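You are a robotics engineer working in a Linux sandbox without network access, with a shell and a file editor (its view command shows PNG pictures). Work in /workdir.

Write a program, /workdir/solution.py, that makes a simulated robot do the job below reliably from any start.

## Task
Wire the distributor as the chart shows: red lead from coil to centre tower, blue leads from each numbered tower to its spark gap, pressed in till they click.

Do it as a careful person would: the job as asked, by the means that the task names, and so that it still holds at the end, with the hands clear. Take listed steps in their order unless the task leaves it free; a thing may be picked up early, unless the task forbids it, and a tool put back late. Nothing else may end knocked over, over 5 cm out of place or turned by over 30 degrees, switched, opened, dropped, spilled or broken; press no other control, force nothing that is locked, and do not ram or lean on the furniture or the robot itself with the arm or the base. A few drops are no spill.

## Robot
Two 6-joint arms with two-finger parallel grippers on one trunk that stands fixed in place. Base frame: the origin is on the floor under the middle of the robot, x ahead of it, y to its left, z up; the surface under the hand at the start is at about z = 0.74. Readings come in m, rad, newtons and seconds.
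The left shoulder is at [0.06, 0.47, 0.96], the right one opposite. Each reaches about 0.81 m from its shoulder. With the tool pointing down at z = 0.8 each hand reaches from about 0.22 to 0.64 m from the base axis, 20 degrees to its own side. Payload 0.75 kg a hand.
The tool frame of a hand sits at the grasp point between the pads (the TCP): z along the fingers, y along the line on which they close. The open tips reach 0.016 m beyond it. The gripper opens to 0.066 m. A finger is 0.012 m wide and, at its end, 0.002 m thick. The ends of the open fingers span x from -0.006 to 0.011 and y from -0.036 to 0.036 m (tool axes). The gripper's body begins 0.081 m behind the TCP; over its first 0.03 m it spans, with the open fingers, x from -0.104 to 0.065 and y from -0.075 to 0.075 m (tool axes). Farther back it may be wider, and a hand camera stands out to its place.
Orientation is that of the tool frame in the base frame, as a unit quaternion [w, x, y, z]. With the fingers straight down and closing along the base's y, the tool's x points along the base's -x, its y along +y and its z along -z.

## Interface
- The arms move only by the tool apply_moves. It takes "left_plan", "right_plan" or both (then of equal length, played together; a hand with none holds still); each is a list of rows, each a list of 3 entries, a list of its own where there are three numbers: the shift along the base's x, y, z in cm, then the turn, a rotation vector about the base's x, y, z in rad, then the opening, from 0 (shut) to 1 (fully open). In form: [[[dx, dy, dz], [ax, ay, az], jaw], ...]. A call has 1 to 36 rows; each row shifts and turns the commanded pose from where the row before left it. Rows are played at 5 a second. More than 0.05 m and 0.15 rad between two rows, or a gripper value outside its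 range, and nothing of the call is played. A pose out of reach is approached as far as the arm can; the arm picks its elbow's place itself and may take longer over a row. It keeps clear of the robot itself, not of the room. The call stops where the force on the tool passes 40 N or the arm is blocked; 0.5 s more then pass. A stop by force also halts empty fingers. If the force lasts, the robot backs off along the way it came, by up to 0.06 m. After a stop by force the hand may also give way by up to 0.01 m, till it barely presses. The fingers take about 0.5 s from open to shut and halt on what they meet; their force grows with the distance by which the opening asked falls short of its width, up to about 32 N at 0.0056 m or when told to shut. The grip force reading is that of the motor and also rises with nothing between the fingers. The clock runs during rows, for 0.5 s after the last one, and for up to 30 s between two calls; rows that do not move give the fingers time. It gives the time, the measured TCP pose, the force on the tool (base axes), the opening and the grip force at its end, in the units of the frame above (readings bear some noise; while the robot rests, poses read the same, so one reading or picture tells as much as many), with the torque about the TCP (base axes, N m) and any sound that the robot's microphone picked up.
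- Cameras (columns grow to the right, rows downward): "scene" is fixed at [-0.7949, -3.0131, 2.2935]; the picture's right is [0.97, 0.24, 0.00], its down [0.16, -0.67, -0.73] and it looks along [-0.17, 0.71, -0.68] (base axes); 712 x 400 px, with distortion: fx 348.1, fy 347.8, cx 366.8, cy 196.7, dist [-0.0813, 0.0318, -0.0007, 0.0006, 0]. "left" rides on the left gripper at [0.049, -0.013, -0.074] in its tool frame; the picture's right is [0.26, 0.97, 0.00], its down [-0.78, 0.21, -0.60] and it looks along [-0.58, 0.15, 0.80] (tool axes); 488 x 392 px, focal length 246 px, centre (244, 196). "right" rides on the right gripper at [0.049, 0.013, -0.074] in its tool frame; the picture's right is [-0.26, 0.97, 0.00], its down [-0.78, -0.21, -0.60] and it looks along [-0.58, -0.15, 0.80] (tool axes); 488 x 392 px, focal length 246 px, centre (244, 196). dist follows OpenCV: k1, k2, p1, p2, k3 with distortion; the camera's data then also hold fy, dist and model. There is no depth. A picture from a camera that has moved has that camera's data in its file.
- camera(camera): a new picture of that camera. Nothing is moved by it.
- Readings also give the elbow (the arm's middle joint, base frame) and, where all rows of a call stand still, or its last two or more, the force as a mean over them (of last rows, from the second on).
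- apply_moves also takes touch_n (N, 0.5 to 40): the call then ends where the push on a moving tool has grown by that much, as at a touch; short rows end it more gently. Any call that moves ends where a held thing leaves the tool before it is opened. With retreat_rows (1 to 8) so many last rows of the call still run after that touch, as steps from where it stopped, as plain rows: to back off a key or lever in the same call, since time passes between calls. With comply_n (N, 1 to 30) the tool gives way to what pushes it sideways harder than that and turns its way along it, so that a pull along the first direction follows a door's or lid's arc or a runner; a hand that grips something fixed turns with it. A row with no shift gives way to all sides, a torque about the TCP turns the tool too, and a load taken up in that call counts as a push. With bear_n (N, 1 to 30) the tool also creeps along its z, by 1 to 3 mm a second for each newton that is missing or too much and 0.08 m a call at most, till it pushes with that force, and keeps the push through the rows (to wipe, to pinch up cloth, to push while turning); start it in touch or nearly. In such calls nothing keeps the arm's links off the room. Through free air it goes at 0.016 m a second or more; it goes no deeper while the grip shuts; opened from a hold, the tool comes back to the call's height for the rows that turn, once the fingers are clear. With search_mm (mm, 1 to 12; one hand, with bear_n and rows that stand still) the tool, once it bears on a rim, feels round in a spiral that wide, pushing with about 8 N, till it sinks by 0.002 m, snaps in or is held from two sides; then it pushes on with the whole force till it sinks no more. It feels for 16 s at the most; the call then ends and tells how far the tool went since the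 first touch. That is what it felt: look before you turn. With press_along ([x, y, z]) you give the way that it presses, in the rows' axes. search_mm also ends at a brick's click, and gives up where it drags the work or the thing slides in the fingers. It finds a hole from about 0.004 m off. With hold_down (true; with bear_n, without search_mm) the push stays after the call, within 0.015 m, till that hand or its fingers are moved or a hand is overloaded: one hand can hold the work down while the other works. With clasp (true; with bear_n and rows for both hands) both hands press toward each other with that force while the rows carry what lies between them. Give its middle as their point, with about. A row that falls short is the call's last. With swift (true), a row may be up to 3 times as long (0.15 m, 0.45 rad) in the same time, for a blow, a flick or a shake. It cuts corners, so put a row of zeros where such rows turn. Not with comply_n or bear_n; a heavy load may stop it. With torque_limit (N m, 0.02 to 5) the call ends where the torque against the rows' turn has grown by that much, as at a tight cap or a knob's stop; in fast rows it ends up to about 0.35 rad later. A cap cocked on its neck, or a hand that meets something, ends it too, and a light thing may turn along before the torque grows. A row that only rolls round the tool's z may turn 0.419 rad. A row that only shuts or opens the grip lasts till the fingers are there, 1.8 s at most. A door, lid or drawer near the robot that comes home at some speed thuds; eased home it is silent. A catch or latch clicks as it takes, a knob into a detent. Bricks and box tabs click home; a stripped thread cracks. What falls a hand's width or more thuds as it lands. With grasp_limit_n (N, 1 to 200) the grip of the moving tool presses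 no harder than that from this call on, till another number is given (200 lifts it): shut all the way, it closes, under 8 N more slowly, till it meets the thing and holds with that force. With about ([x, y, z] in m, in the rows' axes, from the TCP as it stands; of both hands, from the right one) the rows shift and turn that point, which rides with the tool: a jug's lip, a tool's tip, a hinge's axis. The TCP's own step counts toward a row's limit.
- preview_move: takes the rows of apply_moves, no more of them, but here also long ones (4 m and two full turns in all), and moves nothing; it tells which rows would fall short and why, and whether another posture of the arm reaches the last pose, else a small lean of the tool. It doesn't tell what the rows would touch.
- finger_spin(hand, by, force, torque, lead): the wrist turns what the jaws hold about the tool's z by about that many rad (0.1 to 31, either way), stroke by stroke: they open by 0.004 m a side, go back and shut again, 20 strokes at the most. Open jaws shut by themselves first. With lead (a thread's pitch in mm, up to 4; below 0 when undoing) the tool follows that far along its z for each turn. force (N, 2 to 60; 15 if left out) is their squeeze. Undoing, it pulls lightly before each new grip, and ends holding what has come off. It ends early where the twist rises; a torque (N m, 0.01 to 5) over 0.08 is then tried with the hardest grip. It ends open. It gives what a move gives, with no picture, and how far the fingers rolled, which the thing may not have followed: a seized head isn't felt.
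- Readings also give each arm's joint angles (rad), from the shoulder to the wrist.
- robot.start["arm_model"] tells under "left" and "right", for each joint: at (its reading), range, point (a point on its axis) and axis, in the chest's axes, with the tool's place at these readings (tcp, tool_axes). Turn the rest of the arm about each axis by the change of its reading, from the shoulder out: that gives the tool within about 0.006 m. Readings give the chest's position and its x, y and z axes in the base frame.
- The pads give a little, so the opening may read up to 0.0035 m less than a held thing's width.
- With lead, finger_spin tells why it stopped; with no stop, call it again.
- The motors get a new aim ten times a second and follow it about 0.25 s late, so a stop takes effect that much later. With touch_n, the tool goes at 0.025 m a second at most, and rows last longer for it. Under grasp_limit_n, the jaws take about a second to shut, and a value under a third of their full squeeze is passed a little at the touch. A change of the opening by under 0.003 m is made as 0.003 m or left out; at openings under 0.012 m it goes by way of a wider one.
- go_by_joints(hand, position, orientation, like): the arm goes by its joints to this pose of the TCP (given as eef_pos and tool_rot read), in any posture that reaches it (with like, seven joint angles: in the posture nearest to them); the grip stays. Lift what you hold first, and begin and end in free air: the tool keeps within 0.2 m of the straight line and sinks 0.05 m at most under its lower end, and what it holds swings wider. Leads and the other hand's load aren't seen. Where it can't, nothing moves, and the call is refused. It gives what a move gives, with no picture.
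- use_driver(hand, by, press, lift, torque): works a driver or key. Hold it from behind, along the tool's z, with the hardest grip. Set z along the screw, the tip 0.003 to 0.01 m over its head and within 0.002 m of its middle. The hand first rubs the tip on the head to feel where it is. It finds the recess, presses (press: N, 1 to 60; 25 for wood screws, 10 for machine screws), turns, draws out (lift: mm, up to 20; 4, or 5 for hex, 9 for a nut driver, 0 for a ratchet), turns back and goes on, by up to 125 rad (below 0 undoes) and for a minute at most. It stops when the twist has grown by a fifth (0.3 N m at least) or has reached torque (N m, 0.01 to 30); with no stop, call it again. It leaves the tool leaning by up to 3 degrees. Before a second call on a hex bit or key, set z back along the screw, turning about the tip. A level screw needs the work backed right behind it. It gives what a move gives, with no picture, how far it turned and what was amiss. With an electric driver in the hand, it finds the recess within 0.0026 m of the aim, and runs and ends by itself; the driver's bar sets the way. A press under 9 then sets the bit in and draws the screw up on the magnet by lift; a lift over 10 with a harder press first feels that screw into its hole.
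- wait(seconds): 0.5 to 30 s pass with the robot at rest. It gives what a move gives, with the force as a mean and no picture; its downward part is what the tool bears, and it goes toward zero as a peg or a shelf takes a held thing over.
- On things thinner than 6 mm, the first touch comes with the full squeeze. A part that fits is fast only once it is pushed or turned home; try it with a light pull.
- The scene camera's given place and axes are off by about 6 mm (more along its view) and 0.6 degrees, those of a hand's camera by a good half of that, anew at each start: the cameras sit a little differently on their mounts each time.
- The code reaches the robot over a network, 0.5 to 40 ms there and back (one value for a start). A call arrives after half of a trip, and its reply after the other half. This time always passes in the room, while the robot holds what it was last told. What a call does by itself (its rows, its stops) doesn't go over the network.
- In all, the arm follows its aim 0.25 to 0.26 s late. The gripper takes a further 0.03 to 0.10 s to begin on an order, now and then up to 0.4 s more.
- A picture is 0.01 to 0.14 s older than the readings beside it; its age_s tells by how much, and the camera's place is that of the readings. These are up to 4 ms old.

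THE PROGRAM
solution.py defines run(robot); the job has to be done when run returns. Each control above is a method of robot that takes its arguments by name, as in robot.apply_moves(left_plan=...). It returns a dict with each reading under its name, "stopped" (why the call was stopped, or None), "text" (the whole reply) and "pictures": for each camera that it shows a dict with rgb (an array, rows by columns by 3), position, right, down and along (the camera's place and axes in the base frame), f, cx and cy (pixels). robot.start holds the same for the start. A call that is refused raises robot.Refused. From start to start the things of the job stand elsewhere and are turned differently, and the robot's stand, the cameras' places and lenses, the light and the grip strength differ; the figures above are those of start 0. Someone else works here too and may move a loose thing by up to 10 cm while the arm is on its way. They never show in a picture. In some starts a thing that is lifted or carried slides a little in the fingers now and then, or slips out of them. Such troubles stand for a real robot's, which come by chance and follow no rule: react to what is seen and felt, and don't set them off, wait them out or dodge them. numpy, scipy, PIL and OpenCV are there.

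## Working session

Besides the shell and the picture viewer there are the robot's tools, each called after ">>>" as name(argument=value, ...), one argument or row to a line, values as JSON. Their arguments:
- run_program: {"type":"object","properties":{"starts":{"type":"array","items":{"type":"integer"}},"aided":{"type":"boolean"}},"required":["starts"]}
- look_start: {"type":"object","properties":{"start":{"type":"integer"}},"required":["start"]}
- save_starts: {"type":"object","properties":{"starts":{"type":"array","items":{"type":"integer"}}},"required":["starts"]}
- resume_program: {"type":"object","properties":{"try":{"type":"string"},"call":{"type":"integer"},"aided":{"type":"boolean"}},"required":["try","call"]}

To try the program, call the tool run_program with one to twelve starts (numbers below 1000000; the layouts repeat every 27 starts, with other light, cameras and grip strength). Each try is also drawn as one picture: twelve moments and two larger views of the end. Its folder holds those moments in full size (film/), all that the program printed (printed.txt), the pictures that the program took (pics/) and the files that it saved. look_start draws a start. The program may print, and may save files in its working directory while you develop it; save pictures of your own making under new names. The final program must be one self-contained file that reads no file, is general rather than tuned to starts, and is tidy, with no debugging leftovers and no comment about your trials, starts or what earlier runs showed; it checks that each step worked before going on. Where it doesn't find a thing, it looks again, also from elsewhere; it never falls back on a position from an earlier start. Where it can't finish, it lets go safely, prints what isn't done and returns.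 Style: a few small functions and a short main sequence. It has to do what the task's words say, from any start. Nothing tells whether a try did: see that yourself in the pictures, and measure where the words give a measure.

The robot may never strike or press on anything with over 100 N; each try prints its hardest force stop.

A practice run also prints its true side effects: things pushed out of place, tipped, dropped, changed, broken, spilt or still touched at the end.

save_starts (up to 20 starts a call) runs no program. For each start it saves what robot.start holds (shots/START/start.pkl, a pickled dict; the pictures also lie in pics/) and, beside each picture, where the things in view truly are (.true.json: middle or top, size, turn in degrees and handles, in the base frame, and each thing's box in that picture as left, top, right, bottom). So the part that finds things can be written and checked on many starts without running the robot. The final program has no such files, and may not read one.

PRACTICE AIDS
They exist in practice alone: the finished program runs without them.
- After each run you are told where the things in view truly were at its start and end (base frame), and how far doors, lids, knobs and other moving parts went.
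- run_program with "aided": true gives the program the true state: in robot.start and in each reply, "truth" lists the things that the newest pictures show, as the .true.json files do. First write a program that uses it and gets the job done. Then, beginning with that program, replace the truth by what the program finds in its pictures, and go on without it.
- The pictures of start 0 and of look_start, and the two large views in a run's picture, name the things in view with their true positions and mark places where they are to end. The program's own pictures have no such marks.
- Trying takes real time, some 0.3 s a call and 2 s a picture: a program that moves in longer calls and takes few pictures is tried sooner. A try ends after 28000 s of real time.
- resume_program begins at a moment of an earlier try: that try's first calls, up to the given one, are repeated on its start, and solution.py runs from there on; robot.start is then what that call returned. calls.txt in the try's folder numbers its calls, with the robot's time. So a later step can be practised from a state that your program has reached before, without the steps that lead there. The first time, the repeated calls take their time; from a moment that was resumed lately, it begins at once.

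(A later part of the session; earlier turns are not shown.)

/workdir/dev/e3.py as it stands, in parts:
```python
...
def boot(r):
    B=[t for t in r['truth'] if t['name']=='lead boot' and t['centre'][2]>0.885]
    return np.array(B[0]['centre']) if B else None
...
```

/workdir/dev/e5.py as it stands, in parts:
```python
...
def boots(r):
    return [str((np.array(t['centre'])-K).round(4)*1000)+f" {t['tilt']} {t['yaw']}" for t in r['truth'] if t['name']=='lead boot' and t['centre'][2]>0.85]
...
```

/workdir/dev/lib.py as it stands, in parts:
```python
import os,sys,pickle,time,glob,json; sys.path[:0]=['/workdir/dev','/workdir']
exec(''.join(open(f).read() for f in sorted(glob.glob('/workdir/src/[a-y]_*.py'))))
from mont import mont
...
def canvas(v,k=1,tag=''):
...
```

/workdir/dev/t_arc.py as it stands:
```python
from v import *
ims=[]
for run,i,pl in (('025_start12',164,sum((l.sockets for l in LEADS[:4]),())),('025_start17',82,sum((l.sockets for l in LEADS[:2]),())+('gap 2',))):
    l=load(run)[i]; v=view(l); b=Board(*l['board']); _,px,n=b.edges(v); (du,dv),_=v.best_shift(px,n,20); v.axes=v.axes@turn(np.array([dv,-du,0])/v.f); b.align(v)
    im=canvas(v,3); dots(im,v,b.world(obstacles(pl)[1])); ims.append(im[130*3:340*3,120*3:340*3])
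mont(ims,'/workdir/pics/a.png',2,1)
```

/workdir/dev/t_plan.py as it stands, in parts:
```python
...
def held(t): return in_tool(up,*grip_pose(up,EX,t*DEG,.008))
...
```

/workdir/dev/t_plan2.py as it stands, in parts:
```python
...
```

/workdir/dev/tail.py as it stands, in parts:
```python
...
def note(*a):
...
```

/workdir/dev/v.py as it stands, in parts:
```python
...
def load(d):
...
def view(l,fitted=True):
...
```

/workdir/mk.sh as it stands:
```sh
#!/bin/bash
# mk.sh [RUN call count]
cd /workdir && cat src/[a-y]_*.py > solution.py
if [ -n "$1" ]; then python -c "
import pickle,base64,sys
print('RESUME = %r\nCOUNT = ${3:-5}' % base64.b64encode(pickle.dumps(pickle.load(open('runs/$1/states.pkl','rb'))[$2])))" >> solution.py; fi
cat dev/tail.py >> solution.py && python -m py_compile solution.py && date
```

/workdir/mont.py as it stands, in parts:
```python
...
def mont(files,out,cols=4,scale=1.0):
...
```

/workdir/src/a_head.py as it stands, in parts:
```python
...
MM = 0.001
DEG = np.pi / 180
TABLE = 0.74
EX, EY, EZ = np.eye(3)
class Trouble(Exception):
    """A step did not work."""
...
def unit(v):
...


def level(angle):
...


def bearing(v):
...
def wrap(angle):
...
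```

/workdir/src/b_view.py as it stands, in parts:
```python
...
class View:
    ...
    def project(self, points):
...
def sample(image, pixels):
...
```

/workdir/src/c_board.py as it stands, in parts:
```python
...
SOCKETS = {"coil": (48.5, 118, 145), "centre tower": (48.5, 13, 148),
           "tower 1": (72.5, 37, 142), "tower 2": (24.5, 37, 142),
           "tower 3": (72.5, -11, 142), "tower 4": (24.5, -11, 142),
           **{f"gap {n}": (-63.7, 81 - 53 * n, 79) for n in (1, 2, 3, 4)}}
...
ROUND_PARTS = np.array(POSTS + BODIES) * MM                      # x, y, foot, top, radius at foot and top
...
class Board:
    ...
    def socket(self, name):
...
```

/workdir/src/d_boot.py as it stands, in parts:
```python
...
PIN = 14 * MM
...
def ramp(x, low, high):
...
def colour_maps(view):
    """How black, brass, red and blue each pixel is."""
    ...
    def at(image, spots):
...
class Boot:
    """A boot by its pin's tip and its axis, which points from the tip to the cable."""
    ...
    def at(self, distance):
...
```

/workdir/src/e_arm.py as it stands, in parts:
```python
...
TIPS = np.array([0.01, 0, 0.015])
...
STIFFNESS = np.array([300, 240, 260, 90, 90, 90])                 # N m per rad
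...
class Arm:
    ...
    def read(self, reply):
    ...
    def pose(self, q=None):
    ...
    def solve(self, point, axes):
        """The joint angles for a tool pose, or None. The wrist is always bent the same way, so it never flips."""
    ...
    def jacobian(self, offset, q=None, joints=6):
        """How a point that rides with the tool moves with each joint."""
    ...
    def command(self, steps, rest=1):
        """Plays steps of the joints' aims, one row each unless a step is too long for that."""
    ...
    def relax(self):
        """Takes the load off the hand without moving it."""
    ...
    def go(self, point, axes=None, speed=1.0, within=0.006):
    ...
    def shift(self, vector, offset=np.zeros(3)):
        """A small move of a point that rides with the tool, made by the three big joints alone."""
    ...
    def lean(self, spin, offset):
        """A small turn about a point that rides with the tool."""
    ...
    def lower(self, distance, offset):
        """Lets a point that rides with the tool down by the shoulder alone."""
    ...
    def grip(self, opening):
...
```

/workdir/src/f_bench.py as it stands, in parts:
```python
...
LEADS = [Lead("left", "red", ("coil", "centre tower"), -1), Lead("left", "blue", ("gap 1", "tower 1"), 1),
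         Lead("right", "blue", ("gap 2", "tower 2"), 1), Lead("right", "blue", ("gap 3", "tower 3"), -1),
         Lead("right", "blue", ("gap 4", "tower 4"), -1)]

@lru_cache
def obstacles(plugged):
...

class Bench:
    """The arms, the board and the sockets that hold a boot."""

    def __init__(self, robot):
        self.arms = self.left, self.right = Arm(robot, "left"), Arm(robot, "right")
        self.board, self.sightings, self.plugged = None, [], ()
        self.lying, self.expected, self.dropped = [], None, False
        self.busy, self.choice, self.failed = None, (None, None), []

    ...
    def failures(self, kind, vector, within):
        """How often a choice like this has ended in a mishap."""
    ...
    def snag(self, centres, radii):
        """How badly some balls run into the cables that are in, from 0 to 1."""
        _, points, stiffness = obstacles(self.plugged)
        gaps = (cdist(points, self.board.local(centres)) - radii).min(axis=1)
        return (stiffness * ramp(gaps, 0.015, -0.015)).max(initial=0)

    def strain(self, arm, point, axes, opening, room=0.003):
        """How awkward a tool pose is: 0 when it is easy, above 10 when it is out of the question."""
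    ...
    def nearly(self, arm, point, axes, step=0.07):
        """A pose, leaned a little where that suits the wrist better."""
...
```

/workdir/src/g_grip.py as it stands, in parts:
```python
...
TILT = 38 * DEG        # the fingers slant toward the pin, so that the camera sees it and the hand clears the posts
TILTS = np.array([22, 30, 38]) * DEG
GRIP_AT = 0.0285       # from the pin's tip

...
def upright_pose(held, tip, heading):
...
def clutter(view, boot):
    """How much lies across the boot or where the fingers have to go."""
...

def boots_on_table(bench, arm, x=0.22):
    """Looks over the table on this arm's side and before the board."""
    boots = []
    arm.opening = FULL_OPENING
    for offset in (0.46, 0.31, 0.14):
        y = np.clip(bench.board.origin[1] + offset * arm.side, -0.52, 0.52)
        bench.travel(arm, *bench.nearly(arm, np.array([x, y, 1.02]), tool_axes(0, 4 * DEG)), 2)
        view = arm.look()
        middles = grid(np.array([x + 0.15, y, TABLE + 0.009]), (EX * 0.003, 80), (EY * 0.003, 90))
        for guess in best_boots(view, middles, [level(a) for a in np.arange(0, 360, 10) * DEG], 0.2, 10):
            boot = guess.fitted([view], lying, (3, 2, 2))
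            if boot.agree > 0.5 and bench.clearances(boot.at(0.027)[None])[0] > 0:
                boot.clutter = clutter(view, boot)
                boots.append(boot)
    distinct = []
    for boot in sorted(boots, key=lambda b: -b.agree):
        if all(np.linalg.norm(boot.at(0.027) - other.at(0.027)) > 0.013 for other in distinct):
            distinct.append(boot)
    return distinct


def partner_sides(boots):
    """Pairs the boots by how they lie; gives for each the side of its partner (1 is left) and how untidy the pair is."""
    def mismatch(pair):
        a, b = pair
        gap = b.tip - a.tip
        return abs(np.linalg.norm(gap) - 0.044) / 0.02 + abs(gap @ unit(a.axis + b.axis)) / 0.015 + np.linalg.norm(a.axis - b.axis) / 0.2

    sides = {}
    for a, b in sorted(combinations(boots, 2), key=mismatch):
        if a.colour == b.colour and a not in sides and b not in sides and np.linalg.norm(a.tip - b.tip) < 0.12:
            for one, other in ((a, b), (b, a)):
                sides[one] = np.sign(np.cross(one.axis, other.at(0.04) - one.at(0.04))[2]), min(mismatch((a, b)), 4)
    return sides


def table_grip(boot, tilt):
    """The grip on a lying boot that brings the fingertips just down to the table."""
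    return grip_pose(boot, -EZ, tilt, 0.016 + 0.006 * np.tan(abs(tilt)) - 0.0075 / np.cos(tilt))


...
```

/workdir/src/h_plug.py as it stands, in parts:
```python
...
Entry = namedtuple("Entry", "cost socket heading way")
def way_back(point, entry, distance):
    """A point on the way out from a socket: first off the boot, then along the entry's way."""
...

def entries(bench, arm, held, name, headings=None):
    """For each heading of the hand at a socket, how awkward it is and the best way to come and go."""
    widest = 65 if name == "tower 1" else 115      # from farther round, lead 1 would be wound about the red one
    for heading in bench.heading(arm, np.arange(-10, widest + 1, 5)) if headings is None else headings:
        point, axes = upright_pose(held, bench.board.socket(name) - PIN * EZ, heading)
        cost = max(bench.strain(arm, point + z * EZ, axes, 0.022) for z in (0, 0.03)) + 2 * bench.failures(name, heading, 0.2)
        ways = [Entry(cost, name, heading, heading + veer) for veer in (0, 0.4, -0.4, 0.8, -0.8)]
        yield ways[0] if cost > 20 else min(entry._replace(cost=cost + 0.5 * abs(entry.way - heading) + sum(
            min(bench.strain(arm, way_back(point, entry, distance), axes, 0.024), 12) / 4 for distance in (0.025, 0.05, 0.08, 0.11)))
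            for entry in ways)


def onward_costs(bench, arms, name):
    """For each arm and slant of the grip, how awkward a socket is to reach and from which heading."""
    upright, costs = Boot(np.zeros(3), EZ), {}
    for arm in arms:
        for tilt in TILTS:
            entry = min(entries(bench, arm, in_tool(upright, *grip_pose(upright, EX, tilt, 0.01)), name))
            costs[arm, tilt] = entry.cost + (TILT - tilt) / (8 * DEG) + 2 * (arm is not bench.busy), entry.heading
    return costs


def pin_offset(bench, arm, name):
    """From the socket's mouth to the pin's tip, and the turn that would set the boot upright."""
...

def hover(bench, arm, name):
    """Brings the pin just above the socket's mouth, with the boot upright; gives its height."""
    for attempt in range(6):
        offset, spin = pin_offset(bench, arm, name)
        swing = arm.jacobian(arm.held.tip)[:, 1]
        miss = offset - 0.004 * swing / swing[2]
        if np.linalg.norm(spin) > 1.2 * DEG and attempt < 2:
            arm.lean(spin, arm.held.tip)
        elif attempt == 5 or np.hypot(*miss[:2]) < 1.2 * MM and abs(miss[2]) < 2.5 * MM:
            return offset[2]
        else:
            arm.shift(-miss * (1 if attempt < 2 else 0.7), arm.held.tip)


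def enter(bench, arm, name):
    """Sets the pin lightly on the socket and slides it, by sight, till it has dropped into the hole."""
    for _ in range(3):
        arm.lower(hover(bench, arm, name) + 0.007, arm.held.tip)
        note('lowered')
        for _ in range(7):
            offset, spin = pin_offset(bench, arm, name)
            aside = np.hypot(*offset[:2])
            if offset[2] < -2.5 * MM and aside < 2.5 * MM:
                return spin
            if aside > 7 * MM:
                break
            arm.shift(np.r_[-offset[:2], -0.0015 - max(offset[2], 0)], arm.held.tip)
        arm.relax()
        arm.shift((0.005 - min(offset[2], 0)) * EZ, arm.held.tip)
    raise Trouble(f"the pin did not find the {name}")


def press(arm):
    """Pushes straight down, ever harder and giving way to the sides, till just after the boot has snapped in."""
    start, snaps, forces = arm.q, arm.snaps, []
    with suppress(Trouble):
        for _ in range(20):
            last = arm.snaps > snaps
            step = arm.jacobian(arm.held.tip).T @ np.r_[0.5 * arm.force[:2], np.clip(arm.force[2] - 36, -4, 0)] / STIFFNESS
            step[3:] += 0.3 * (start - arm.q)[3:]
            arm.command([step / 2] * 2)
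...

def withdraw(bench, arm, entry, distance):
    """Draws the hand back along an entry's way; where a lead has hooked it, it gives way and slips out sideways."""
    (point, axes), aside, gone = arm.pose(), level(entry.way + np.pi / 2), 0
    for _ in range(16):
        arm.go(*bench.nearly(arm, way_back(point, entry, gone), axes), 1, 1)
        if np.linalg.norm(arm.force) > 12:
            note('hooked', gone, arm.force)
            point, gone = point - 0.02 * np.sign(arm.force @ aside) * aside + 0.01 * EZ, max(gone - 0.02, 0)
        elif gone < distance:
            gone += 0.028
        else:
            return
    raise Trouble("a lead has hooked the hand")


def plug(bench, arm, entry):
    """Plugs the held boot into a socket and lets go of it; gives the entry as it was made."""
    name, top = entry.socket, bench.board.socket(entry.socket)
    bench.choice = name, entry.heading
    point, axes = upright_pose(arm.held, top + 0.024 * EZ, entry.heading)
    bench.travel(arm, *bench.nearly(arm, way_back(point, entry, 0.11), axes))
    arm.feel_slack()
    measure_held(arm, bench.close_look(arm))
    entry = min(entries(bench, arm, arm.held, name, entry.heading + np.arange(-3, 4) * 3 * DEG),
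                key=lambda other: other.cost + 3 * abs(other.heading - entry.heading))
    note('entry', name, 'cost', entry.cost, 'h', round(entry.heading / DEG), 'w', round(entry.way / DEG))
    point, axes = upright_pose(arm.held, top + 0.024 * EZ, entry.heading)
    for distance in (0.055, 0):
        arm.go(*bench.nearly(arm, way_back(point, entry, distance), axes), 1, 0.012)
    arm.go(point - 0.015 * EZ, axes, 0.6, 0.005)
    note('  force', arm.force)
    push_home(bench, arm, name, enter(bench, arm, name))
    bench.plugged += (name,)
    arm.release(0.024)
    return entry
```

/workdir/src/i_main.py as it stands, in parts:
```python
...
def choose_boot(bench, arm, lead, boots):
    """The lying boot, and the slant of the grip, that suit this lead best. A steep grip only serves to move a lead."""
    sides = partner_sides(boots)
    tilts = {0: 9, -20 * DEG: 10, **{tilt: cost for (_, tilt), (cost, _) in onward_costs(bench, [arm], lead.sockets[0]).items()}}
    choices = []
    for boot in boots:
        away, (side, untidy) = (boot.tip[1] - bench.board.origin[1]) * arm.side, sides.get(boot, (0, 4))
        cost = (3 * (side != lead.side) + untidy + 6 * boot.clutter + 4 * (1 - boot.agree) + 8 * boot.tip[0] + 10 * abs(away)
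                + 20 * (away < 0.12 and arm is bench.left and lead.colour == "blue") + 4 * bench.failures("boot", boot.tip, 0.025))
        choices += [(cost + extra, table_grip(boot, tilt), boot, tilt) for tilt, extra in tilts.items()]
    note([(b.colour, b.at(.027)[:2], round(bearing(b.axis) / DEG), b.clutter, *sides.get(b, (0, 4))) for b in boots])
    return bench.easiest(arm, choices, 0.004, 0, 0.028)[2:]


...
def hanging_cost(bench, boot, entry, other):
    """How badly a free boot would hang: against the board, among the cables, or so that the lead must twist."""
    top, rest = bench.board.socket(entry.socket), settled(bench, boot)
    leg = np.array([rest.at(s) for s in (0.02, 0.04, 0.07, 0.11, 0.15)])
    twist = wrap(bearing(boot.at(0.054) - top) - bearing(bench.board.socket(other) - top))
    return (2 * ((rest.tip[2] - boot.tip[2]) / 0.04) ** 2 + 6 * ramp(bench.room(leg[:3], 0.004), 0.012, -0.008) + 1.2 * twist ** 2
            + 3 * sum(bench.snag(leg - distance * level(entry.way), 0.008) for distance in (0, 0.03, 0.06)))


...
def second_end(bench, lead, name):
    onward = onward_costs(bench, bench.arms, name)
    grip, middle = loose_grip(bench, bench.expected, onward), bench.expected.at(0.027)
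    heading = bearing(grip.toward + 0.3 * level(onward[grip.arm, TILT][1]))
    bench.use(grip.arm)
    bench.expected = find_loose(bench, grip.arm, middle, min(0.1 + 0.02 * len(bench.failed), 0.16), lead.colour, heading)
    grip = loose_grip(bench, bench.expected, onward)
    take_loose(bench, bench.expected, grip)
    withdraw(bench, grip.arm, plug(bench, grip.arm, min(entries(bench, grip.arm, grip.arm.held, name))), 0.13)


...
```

```bash
cd /workdir && python - <<'EOF'
import pickle,numpy as np,glob,json
d=json.load(open('shots/17/pics/000_scene.true.json')); d=d if isinstance(d,list) else d.get('things',d)
print([t for t in d if 'ignition' in t['name']][2]); print(len(glob.glob('shots/*')))
for s in range(27):
    f=f'shots/{s}/pics/000_scene.true.json'; d=json.load(open(f)); d=d if isinstance(d,list) else d.get('things',d)
    row=[]
    for i,t in enumerate(d):
        if 'ignition' in t['name'] and i+2<len(d) and d[i+1]['name']==d[i+2]['name']=='lead boot':
            a,b=np.array(d[i+1]['centre'][:2]),np.array(d[i+2]['centre'][:2]); m=np.array(t.get('centre',t.get('middle'))[:2]); ang=np.radians(d[i+1]['yaw']+90); n=np.array([-np.sin(ang),np.cos(ang)])
            row.append(f"{t['name'][0]}{(m-(a+b)/2)@n*1e3:4.0f}/{abs((a-b)@n)*1e3:.0f}")
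    print(s,*row,end=' || ' if s%2==0 else '\n')
EOF
```

```text
{'name': 'blue ignition lead', 'centre': [0.409, -0.216, 0.744], 'corners': [[0.488, -0.196, 0.743], [0.306, -0.204, 0.748], [0.319, -0.246, 0.748], [0.492, -0.23, 0.743]], 'top_z': 0.748, 'box': [229, 246, 262, 257]}
32
0 r  13/20 b  -0/44 b -30/34 b   1/43 || 1 r   1/44 b  31/44 b  -1/44 b   1/44
2 r  -1/45 b  -1/44 b   9/69 b  -3/45 b  -1/44 || 3 r  24/44 b   1/44 b  -0/43 b  -0/44
4 r  -1/45 b   0/44 b   1/44 b   1/44 b  -1/44 || 5 r   0/43 b   1/44 b   0/43 b  -0/44 b  -1/44
6 r  -0/44 b   1/44 b  -4/37 b  16/66 b   0/44 || 7 r  70/49 b  -0/43 b  -0/44 b  -0/44 b   0/43
8 r  35/40 b  -1/44 b -27/27 b   0/44 b  -0/44 || 9 b  -0/44 b   0/44 b   1/44
10 r  29/44 b   3/40 b  -9/44 b  -1/44 b   1/44 || 11 r  23/42 b   1/44 b -27/44 b   0/44 b   0/43
12 r  24/44 b   0/43 b -49/44 b  -0/44 b   0/44 || 13 b   1/44 b  -1/44 b   0/43 b  -7/43
14 r  -1/44 b -31/44 b  23/107 || 15 r   3/44 b   1/44 b -30/43 b   0/44 b   2/44
16 r  -0/44 b  -0/44 b -59/54 b  -0/44 b   0/44 || 17 r   0/44 b   1/45 b -19/44 b   0/44 b   1/44
18 r  -1/44 b   1/45 b   1/44 || 19 r  36/45 b   0/45 b -16/2 b   4/55 b   0/44
20 r  51/44 b   1/44 b  -0/43 b  -1/43 || 21 r  -0/44 b   1/44 b  -1/44 b   9/44 b   0/44
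22 r  -0/44 b  -0/44 b -14/46 b   0/44 b  -0/44 || 23 r  15/47 b  -0/44 b  -1/43 b -27/24 b   3/31
24 r  -1/42 b  -1/44 b  -1/44 b   1/44 b   1/44 || 25 r  75/38 b  -1/44 b -48/43 b   0/44 b  -1/44
26 r  -1/44 b   1/44 b   2/44 b  -2/42 b  -1/36 || 
```

```bash
cd /workdir && python - <<'EOF'
import cv2,pickle,numpy as np
from mont import mont
ims=[]
for s in (1,9,18,22,14,19):
    st=pickle.load(open(f'shots/{s}/start.pkl','rb')); im=np.ascontiguousarray(st['pictures']['right']['rgb'][::-1,::-1,::-1])[150:]
    cv2.putText(im,str(s),(3,16),0,.6,(0,255,255),2); ims.append(im)
mont(ims,'pics/a.png',3,1)
EOF
```

```text
(no output)
```

View /workdir/pics/a.png

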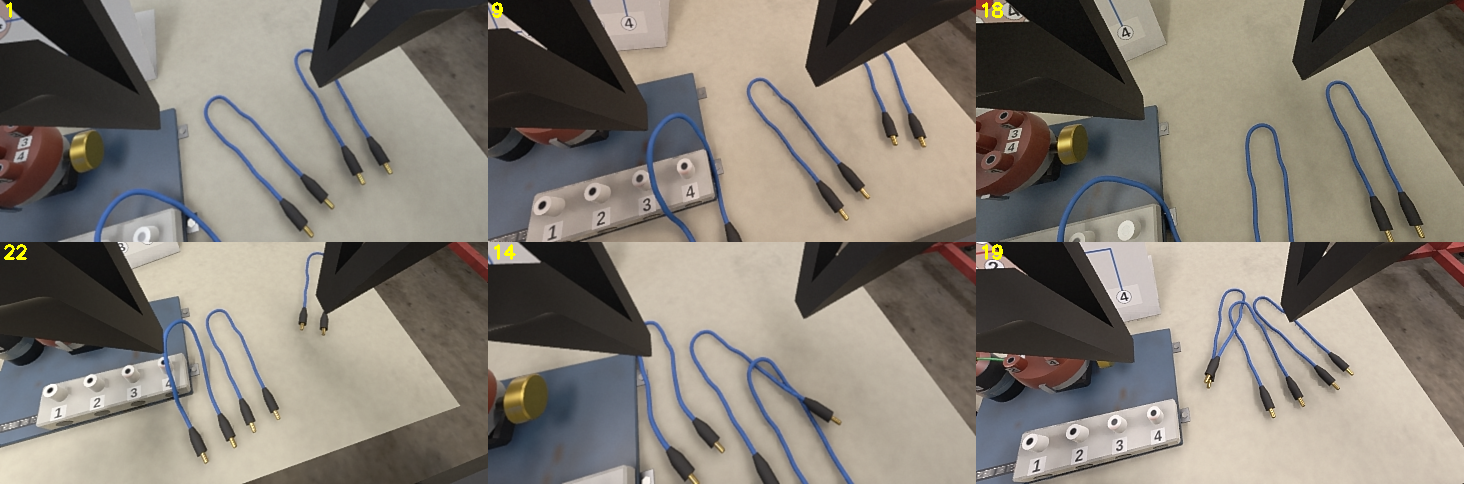

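```bash
cd /workdir && python - <<'EOF'
def sub(f, a, b):
    s = open(f).read(); assert s.count(a) == 1, (f, a, s.count(a)); open(f, 'w').write(s.replace(a, b))
def between(f, a, b, new):
    s = open(f).read(); i = s.index(a); j = s.index(b, i) if b else len(s); open(f, 'w').write(s[:i] + new + s[j:])
f = 'src/f_bench.py'
between(f, '@lru_cache', 'class Bench', '''# How a cable rises from a boot: share of the way to the other socket, height over this one in mm, and stiffness.
LEGS = {"gap": [(0, 40, 1), (0, 85, 1), (-0.02, 130, 0.6), (-0.02, 175, 0.4), (0.04, 208, 0.35), (0.2, 222, 0.35), (0.45, 205, 0.35)],
        "tower": [(0, 40, 1), (0.03, 70, 1), (0.17, 100, 0.7), (0.36, 122, 0.4), (0.55, 142, 0.35)],
        "coil": [(0, 40, 1), (0.04, 85, 1), (0.15, 125, 0.5), (0.3, 165, 0.35), (0.5, 195, 0.35)]}
LEGS["centre"] = LEGS["coil"]


@lru_cache
def obstacles(plugged):
    """The board's round parts with the boots in these sockets, points on their cables and how stiff each point is."""
    parts, cables = [ROUND_PARTS / MM], [np.zeros((0, 4))]
    for name, other in [ends for lead in LEADS for ends in (lead.sockets, lead.sockets[::-1]) if ends[0] in plugged]:
        (x, y, z), (x1, y1, _) = SOCKETS[name], SOCKETS[other]
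        parts += [(x, y, 0, z + 27, 8, 8), (x, y, 0, z + 42, 5, 5)]
        leg = np.array([(x + share * (x1 - x), y + share * (y1 - y), z + rise, stiff) for share, rise, stiff in LEGS[name.split()[0]]])
        cables += [np.linspace(a, b, 2, endpoint=False) for a, b in zip(leg, leg[1:])] + [leg[-1]]
    cables = np.vstack(cables)
    return np.vstack(parts) * MM, cables[:, :3] * MM, cables[:, 3]


''')
sub(f, "return (stiffness * ramp(gaps, 0.015, -0.015)).max(initial=0)",
       "return (0.8 * stiffness * ramp(gaps, 0.012, -0.015) + 0.2 * ramp(gaps, 0.06, 0) ** 2).max(initial=0)")

g = 'src/g_grip.py'
sub(g, "GRIP_AT = 0.0285 ", "GRIP_AT = 0.031  ")
sub(g, 'def boots_on_table(', '''def bend(view, boot):
    """The angle at which the cable leaves the boot; to the left is positive."""
    angles = np.arange(-50, 51, 2) * DEG
    lines = [boot.at(0.054) + np.outer(np.arange(0.01, 0.11, 0.004), level(bearing(boot.axis) + angle)) for angle in angles]
    cable = sample(colour_maps(view), view.project(np.array(lines) * [1, 1, 0] + (TABLE + 0.004) * EZ))
    return angles[np.convolve(cable[..., 2 if boot.colour == "red" else 3].sum(axis=1), [1, 2, 1], "same").argmax()]


def boots_on_table(''')
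sub(g, "boot.clutter = clutter(view, boot)", "boot.clutter, boot.bend = clutter(view, boot), bend(view, boot)")

h = 'src/h_plug.py'
between(h, 'def entries(', 'def onward_costs', '''def entries(bench, arm, held, name, headings=None):
    """For each heading of the hand at a socket, how awkward it is and the best way to come and go."""
    widest = 65 if name == "tower 1" else 115      # from farther round, lead 1 would be wound about the red one
    for heading in bench.heading(arm, np.arange(-10, widest + 1, 5)) if headings is None else headings:
        point, axes = upright_pose(held, bench.board.socket(name) - PIN * EZ, heading)
        cost = max(bench.strain(arm, point + z * EZ, axes, 0.022) for z in (0, 0.03)) + 2 * bench.failures(name, heading, 0.2)
        ways = [Entry(cost, name, heading, heading + veer) for veer in (0, 0.5, -0.5, 1, -1)]
        yield ways[0] if cost > 20 else min(entry._replace(cost=cost + 0.3 * abs(entry.way - heading) + sum(
            min(bench.strain(arm, way_back(point, entry, distance), axes, 0.024), 12) / 4 for distance in (0.02, 0.045, 0.07, 0.1)))
            for entry in ways)


''')
sub(h, "entry.cost + (TILT - tilt) / (8 * DEG) + 2", "entry.cost + ((TILT - tilt) / (8 * DEG)) ** 2 + 2")
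between(h, 'def hover(', 'def withdraw', '''def hover(bench, arm, name):
    """Brings the pin just above the socket's mouth, with the boot upright; gives its height."""
    for attempt in range(7):
        offset, spin = pin_offset(bench, arm, name)
        swing = arm.jacobian(arm.held.tip)[:, 1]
        miss = offset - 0.004 * swing / swing[2]
        if attempt == 6 or np.hypot(*miss[:2]) < 1.2 * MM and abs(miss[2]) < 2.5 * MM and (attempt > 1 or np.linalg.norm(spin) < 1.2 * DEG):
            return offset[2]
        if offset[2] < 1 * MM:
            arm.relax()
            arm.shift((0.005 - offset[2]) * EZ, arm.held.tip)
        elif np.linalg.norm(spin) > 1.2 * DEG and attempt < 3:
            arm.lean(spin, arm.held.tip)
        else:
            arm.shift(-miss * (1 if attempt < 3 else 0.7), arm.held.tip)


def enter(bench, arm, name):
    """Sets the pin lightly on the socket and slides it, by sight, till it has dropped into the hole.

    The camera judges range worst, so the pin also feels along the line of sight.
    """
    for _ in range(3):
        arm.lower(hover(bench, arm, name) + 0.007, arm.held.tip)
        note('lowered')
        for farther in np.array([0, 0, 0, 1.5, -1.5, 3, -3, 0]) * MM:
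            offset, spin = pin_offset(bench, arm, name)
            aside = np.hypot(*offset[:2])
            if offset[2] < -1.4 * MM and aside < min(-offset[2] - 0.3 * MM, 3.5 * MM):
                return offset, spin
            if aside > 8 * MM or offset[2] < -5 * MM:
                break
            sight = level(bearing(arm.pose()[1][:, 2]))
            arm.shift(np.r_[-offset[:2], -0.0015 - max(offset[2], 0)] + farther * sight, arm.held.tip)
    raise Trouble(f"the pin did not find the {name}")


def press(arm):
    """Pushes straight down, ever harder and giving way to the sides, till just after the boot has snapped in."""
    start, snaps, forces = arm.q, arm.snaps, []
    with suppress(Trouble):
        for _ in range(16):
            last = arm.snaps > snaps
            step = arm.jacobian(arm.held.tip).T @ np.r_[0.5 * arm.force[:2], np.clip(arm.force[2] - 34, -4, 0)] / STIFFNESS
            step[3:] += 0.3 * (start - arm.q)[3:]
            arm.command([step / 2] * 2)
            forces.append(f'{arm.force[2]:.0f}/{np.hypot(*arm.force[:2]):.0f}' + '*' * (arm.snaps > snaps))
            if last:
                break
    arm.relax()
    note('  press', *forces)


def grip_higher(arm):
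    """Moves the fingers up a boot that stands in its socket, if their tips would land on the post."""
    short = 0.004 - (TIPS - arm.held.at(PIN)) @ arm.held.axis
    if short > 0.002:
        note('higher', short / MM)
        arm.grip(0.021)
        before = arm.pose()[0]
        arm.shift(short * EZ)
        arm.held = Boot(arm.held.tip - (arm.pose()[0] - before)[2] * arm.held.axis, arm.held.axis, arm.held.colour)
        arm.grip(0)


def push_home(bench, arm, name):
    """Enters and presses till the boot has been heard to snap in and is seen to sit deep."""
    snaps, offset = arm.snaps, np.zeros(3)
    for _ in range(4):
        if offset[2] > -6 * MM or np.hypot(*offset[:2]) > 9 * MM:
            offset, spin = enter(bench, arm, name)
        else:
            grip_higher(arm)
        if np.linalg.norm(spin) > 1.2 * DEG:
            arm.lean(spin, arm.held.tip)
        press(arm)
        offset, spin = pin_offset(bench, arm, name)
        if arm.snaps > snaps and offset[2] < -10 * MM:
            return
    raise Trouble(f"the boot did not snap into the {name}")


''')
sub(h, "push_home(bench, arm, name, enter(bench, arm, name))", "push_home(bench, arm, name)")
between(h, 'def withdraw(', 'def plug(', '''def withdraw(bench, arm, entry, distance):
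    """Draws the hand back along an entry's way; where a lead has hooked it, it gives way and slips out sideways."""
    (point, axes), gone = arm.pose(), 0
    for _ in range(16):
        arm.go(*bench.nearly(arm, way_back(point, entry, gone), axes), 1, 1)
        if np.linalg.norm(arm.force) > 12 and gone > 0:
            note('hooked', gone, arm.force, arm.reply[arm.name + '_wrist_torque'])
            gone = max(gone - 0.028, 0.001)
            aside = min((0.025 * side * axes[:, 1] for side in (1, -1)), key=lambda step: sum(
                bench.strain(arm, way_back(point + step, entry, gone + ahead), axes, arm.opening) for ahead in (0, 0.03)))
            point = point + aside
        elif gone < distance:
            gone += 0.028
        else:
            return
    raise Trouble("a lead has hooked the hand")


''')
m = 'src/i_main.py'
between(m, "        away, (side", "        choices +=", '''        away, (side, untidy) = (boot.tip[1] - bench.board.origin[1]) * arm.side, sides.get(boot, (0, 4))
        cost = (3 * (side != lead.side) + 10 * ramp(-side * boot.bend, 4 * DEG, 12 * DEG) + 0.5 * untidy + 6 * boot.clutter
                + 4 * (1 - boot.agree) + 8 * boot.tip[0] + 10 * abs(away) + 4 * bench.failures("boot", boot.tip, 0.025)
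                + (-4 if arm is bench.right else 20) * (away < 0.17 and lead.colour == "blue"))
''')
sub(m, "b.clutter, *sides", "b.clutter, round(b.bend / DEG), *sides")
sub(m, """    twist = wrap(""", """    pinch = ramp(np.linalg.norm((boot.at(0.04) - top)[:2]), 0.04, 0.02)
    twist = wrap(""")
sub(m, "+ 1.2 * twist ** 2\n            + 3", "+ 1.2 * twist ** 2\n            + 10 * pinch + 3")
EOF
python dev/t_arc.py; python dev/t_plan2.py; cat > dev/t_bend.py <<'EOF'
from v import *
for run in ('025_start12','025_start17','023_start7','022_start7','020_start11','022_start15'):
    log=load(run); seen=[]
    ids=[i for i,l in enumerate(log) if l['tag'].startswith('boots_on')]; ids=ids[:3]+[i for i in ids if log[i]['arm']=='right'][:3]
    for i in ids:
        l=log[i]; v=view(l); maps=colour_maps(v)
        for tip,axis,ag in l['fits']:
            if ag>.6:
                b=Boot(tip,axis); c=sample(maps,v.project(b.at(.06)[None])[None])[0,0]; b.colour='red' if c[2]>c[3] else 'blue'; seen.append((round(tip[1],2),b.colour[0],round(bend(v,b)/DEG)))
    print(run,' '.join(f'{y:.2f}{c}:{a}' for y,c,a in sorted(seen)))
EOF
python dev/t_bend.py
```

```text
 2.0 coil    h -30 e0.0 B[ 23  74 127] l -43 t38 1.3 then    0 0.1 |  3.9 centre  h  -5 e0.0 B[ 53  63 150] l -85 t38 0.4 then -105 0.0 2s
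 5.6 gap 1   h -35 e0.0 B[-27  80  43] l -25 t30 0.2 then  -30 3.3 | 14.5 gap 1   h -25 e0.0 B[-90 -29  79] l -19 t30 0.2 then  -30 3.3 1s
10.1 tower 2 h  70 e1.7 B[-35  59  74] r -31 t38 2.5 then   90 0.0 | 11.9 gap 2   h  45 e1.9 B[-19 -70  43] r 107 t38 1.8 then   75 4.6 2s
 2.5 gap 3   h  80 e0.1 B[ -1 -89  43] r  95 t38 0.1 then   95 0.6 |  8.7 gap 3   h  70 e0.1 B[-123  -56   27] r  30 t38 1.1 then   95 0.6 1s
 3.4 gap 4   h 115 e0.1 B[  -6 -104   43] r 102 t38 0.2 then  100 1.6 |  7.3 gap 4   h  65 e0.2 B[-121 -104   27] r  18 t38 1.3 then  100 1.6 2s
 1.2 coil    h -50 e0.1 B[ 10  86 127] l  11 t38 0.2 then   10 0.0 |  3.8 centre  h  10 e0.0 B[ 40  63 150] l -98 t38 0.2 then -105 0.0 1s
 7.4 gap 1   h -65 e0.0 B[-6 55 43] l -60 t30 0.9 then  -25 4.6 | 14.4 gap 1   h -65 e0.0 B[-121    1   27] l -19 t38 0.1 then  -20 4.7 1s
 9.9 tower 2 h  65 e1.6 B[-33  64  74] l -19 t38 1.3 then   10 2.2 | 11.3 gap 2   h  45 e1.4 B[-19 -70  43] r 107 t38 1.8 then   75 4.6 2s
 2.5 gap 3   h  80 e0.1 B[ -1 -89  43] r  84 t38 0.0 then   85 0.7 |  9.0 gap 3   h  75 e0.1 B[-125  -62   27] r  42 t38 0.8 then   85 0.7 1s
 3.4 gap 4   h 115 e0.1 B[  -6 -104   43] r 102 t38 0.2 then  100 1.6 |  7.4 gap 4   h  70 e0.1 B[-123 -109   27] r  30 t38 1.2 then  100 1.6 2s
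 1.0 coil    h -45 e0.0 B[ 13  82 127] l  11 t38 0.2 then   10 0.0 |  3.8 centre  h  10 e0.0 B[ 40  63 150] l -98 t38 0.2 then -105 0.0 1s
 7.2 gap 1   h -60 e0.0 B[-9 60 43] l -55 t30 0.3 then  -45 5.4 | 16.3 gap 1   h -60 e0.0 B[-119   -4   27] l  -7 t38 0.2 then  -15 7.1 1s
10.4 gap 2   h  75 e0.2 B[-125   -9   27] l -12 t38 0.7 then  -55 2.9 | 15.9 gap 2   h  70 e2.2 B[ -4 -47  43] l  24 t38 8.5 then  -55 2.9 1s
 8.4 gap 3   h  85 e0.0 B[ -1 -84  43] r  84 t30 0.6 then   60 6.0 | 16.0 gap 3   h  30 e0.2 B[-95 -23  79] r  41 t30 0.6 then   60 6.0 1s
 8.2 gap 4   h 115 e0.1 B[  -6 -104   43] r  96 t30 0.4 then   80 6.1 | 12.9 gap 4   h  70 e0.6 B[-123 -109   27] r  42 t30 2.2 then   80 6.1 2s
025_start12 -0.37b:-2 -0.36b:-2 -0.33b:0 -0.32b:2 -0.26b:-2 -0.26b:-2 -0.26b:-2 -0.22b:0 -0.22b:2 -0.21b:-4 -0.13b:-16 -0.12b:-38 -0.09b:-48 -0.08b:-48 -0.08b:-44 0.26r:10 0.26r:10 0.30r:8 0.30r:22 0.35b:-2
025_start17 -0.46b:-2 -0.45b:0 -0.42b:2 -0.41b:2 -0.41b:4 -0.35b:-2 -0.35b:-2 -0.35b:0 -0.31b:0 -0.30b:2 -0.30b:2 -0.26b:-6 -0.26b:-4 -0.26b:-2 -0.22b:-6 -0.22b:-6 -0.22b:-4 0.17r:-4 0.17r:-2 0.22r:2 0.22r:2 0.27b:-2 0.27b:-2 0.31b:0
023_start7 0.20r:32 0.20r:32 0.26r:-36 0.26r:48 0.27r:48 0.39b:0 0.43b:0 0.43b:2
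022_start7 0.20r:32 0.20r:36 0.26r:-36 0.27r:48 0.27r:48 0.39b:-2 0.39b:2 0.43b:2
020_start11 0.22r:42 0.22r:48 0.26r:-2 0.26r:16 0.26r:20 0.38b:-4 0.38b:-2 0.38b:-2 0.42b:2 0.43b:0 0.43b:0
022_start15 0.24r:-6 0.24r:0 0.28r:2 0.28r:4 0.29r:6 0.42b:-4 0.42b:-2 0.43b:-2 0.47b:0 0.47b:2 0.47b:2
```

View /workdir/pics/a.png

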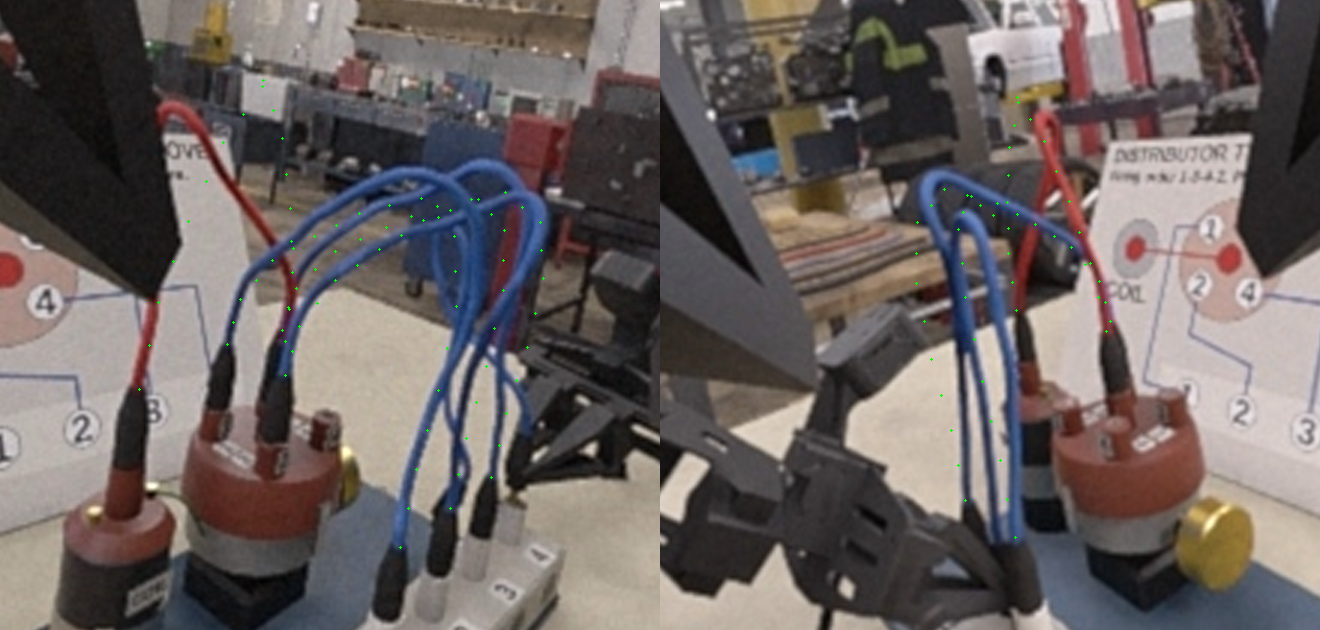

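```bash
cd /workdir && cat > dev/ed.py <<'EOF'
def sub(f, a, b):
    f = '/workdir/' + f; s = open(f).read(); assert s.count(a) == 1, (f, a, s.count(a)); open(f, 'w').write(s.replace(a, b))
def between(f, a, b, new):
    f = '/workdir/' + f; s = open(f).read(); i = s.index(a); j = s.index(b, i) if b else len(s); open(f, 'w').write(s[:i] + new + s[j:])
A, B, C, D, E, F, G, H, I = ['src/' + n + '.py' for n in 'a_head b_view c_board d_boot e_arm f_bench g_grip h_plug i_main'.split()]
EOF
cd dev && python - <<'EOF'
from ed import *
between(G, 'def bend(', 'def boots_on_table(', '''def cable_fan(view, boot):
    """For each of BENDS, how much cable lies on a line that leaves the boot at that angle."""
    lines = [boot.at(0.054) + np.outer(np.arange(0.01, 0.15, 0.004), level(bearing(boot.axis) + angle)) for angle in BENDS]
    cable = sample(colour_maps(view), view.project(np.array(lines) * [1, 1, 0] + (TABLE + 0.004) * EZ))
    return np.convolve(cable[..., 2 if boot.colour == "red" else 3].sum(axis=1), [1, 2, 1], "same")


''')
sub(G, "GRIP_AT = 0.031 ", "BENDS = np.arange(-50, 51) * DEG\nGRIP_AT = 0.031 ")
sub(G, "boot.clutter, boot.bend = clutter(view, boot), bend(view, boot)", "boot.clutter, boot.cable = clutter(view, boot), cable_fan(view, boot)")
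sub(G, """        if all(np.linalg.norm(boot.at(0.027) - other.at(0.027)) > 0.013 for other in distinct):
            distinct.append(boot)
""", """        same = [other for other in distinct if np.linalg.norm(boot.at(0.027) - other.at(0.027)) < 0.013]
        if same:
            same[0].cable = np.maximum(same[0].cable, boot.cable)
        else:
            distinct.append(boot)
""")
between(G, 'def partner_sides', 'def table_grip', '''Lie = namedtuple("Lie", "side bend untidy")    # side of the other boot and bend of the lead, both positive to the left


def how_they_lie(boots):
    """Pairs the boots by their places; gives for each how its lead lies."""
    def mismatch(pair):
        a, b = pair
        gap = b.tip - a.tip
        return abs(np.linalg.norm(gap) - 0.044) / 0.02 + abs(gap @ unit(a.axis + b.axis)) / 0.015 + np.linalg.norm(a.axis - b.axis) / 0.2

    lies = {}
    for a, b in sorted(combinations(boots, 2), key=mismatch):
        if a.colour == b.colour and a not in lies and b not in lies and np.linalg.norm(a.tip - b.tip) < 0.12:
            for one, other in ((a, b), (b, a)):
                side = np.sign(np.cross(one.axis, other.at(0.04) - one.at(0.04))[2])
                lies[one] = Lie(side, BENDS[(a.cable + b.cable).argmax()], min(mismatch((a, b)), 4))
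    return {boot: lies.get(boot, Lie(0, 0, 4)) for boot in boots}


''')
sub(I, "sides = partner_sides(boots)", "lies = how_they_lie(boots)")
sub(I, "away, (side, untidy) = (boot.tip[1] - bench.board.origin[1]) * arm.side, sides.get(boot, (0, 4))", "away, (side, bend, untidy) = (boot.tip[1] - bench.board.origin[1]) * arm.side, lies[boot]")
sub(I, "10 * ramp(-side * boot.bend, 4 * DEG, 12 * DEG)", "8 * ramp(-side * bend, 2 * DEG, 7 * DEG)")
sub(I, "b.clutter, round(b.bend / DEG), *sides.get(b, (0, 4)))", "b.clutter, int(lies[b].side), round(lies[b].bend / DEG), lies[b].untidy)")
sub(H, """        arm.go(*bench.nearly(arm, way_back(point, entry, gone), axes), 1, 1)
        if np.linalg.norm(arm.force) > 12 and gone > 0:""", """        pose = bench.nearly(arm, way_back(point, entry, gone), axes)
        if gone > 0.08 and arm.solve(*pose) is None:
            return
        arm.go(*pose, 1, 1)
        if np.linalg.norm(arm.force) > 12 and gone > 0:""")
sub(I, "name))), 0.13)", "name))), 0.16)")
EOF
cat > t_bend.py <<'EOF'
from v import *
for run in ('025_start12','025_start17','023_start7','020_start11','022_start15','023_start0'):
    log=load(run); boots=[]
    ids=[i for i,l in enumerate(log) if l['tag'].startswith('boots_on')]; ids=ids[:3]+[i for i in ids if log[i]['arm']=='right'][:3]
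    for i in ids:
        l=log[i]; v=view(l); maps=colour_maps(v)
        for tip,axis,ag in l['fits']:
            if ag>.5:
                b=Boot(tip,axis); c=sample(maps,v.project(b.at(.06)[None])[None])[0,0]; b.colour='red' if c[2]>c[3] else 'blue'; b.agree=ag; b.cable=cable_fan(v,b); boots.append(b)
    D=[]
    for b in sorted(boots,key=lambda b:-b.agree):
        s=[o for o in D if np.linalg.norm(b.at(.027)-o.at(.027))<.02]
        if s: s[0].cable=np.maximum(s[0].cable,b.cable)
        else: D.append(b)
    print(run,' '.join(f'{b.tip[1]:.2f}{b.colour[0]}:{l.bend/DEG:.0f}' for b,l in sorted(how_they_lie(D).items(),key=lambda t:t[0].tip[1])))
EOF
python t_bend.py; cd ..; ./mk.sh
```

```text
025_start12 -0.37b:0 -0.33b:0 -0.26b:0 -0.22b:0 -0.13b:-15 -0.08b:-15 0.26r:21 0.30r:21 0.35b:0
025_start17 -0.46b:-2 -0.41b:-2 -0.35b:-1 -0.30b:-1 -0.26b:-12 -0.22b:-12 0.17r:-1 0.22r:-1 0.27b:0 0.31b:0
023_start7 0.20r:49 0.26r:49 0.39b:2 0.43b:2
020_start11 0.22r:21 0.26r:21 0.38b:-1 0.43b:-1
022_start15 0.24r:1 0.28r:1 0.42b:2 0.47b:2
023_start0 0.18r:11 0.20r:11 0.35b:-1 0.39b:-1
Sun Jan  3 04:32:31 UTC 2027
```

```bash
cd /workdir && sed -i 's/ramp(-side \* bend, 2 \* DEG, 7 \* DEG)/ramp(-side * bend, 3 * DEG, 9 * DEG)/' src/i_main.py && ./mk.sh
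```

```text
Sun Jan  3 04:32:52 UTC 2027
```

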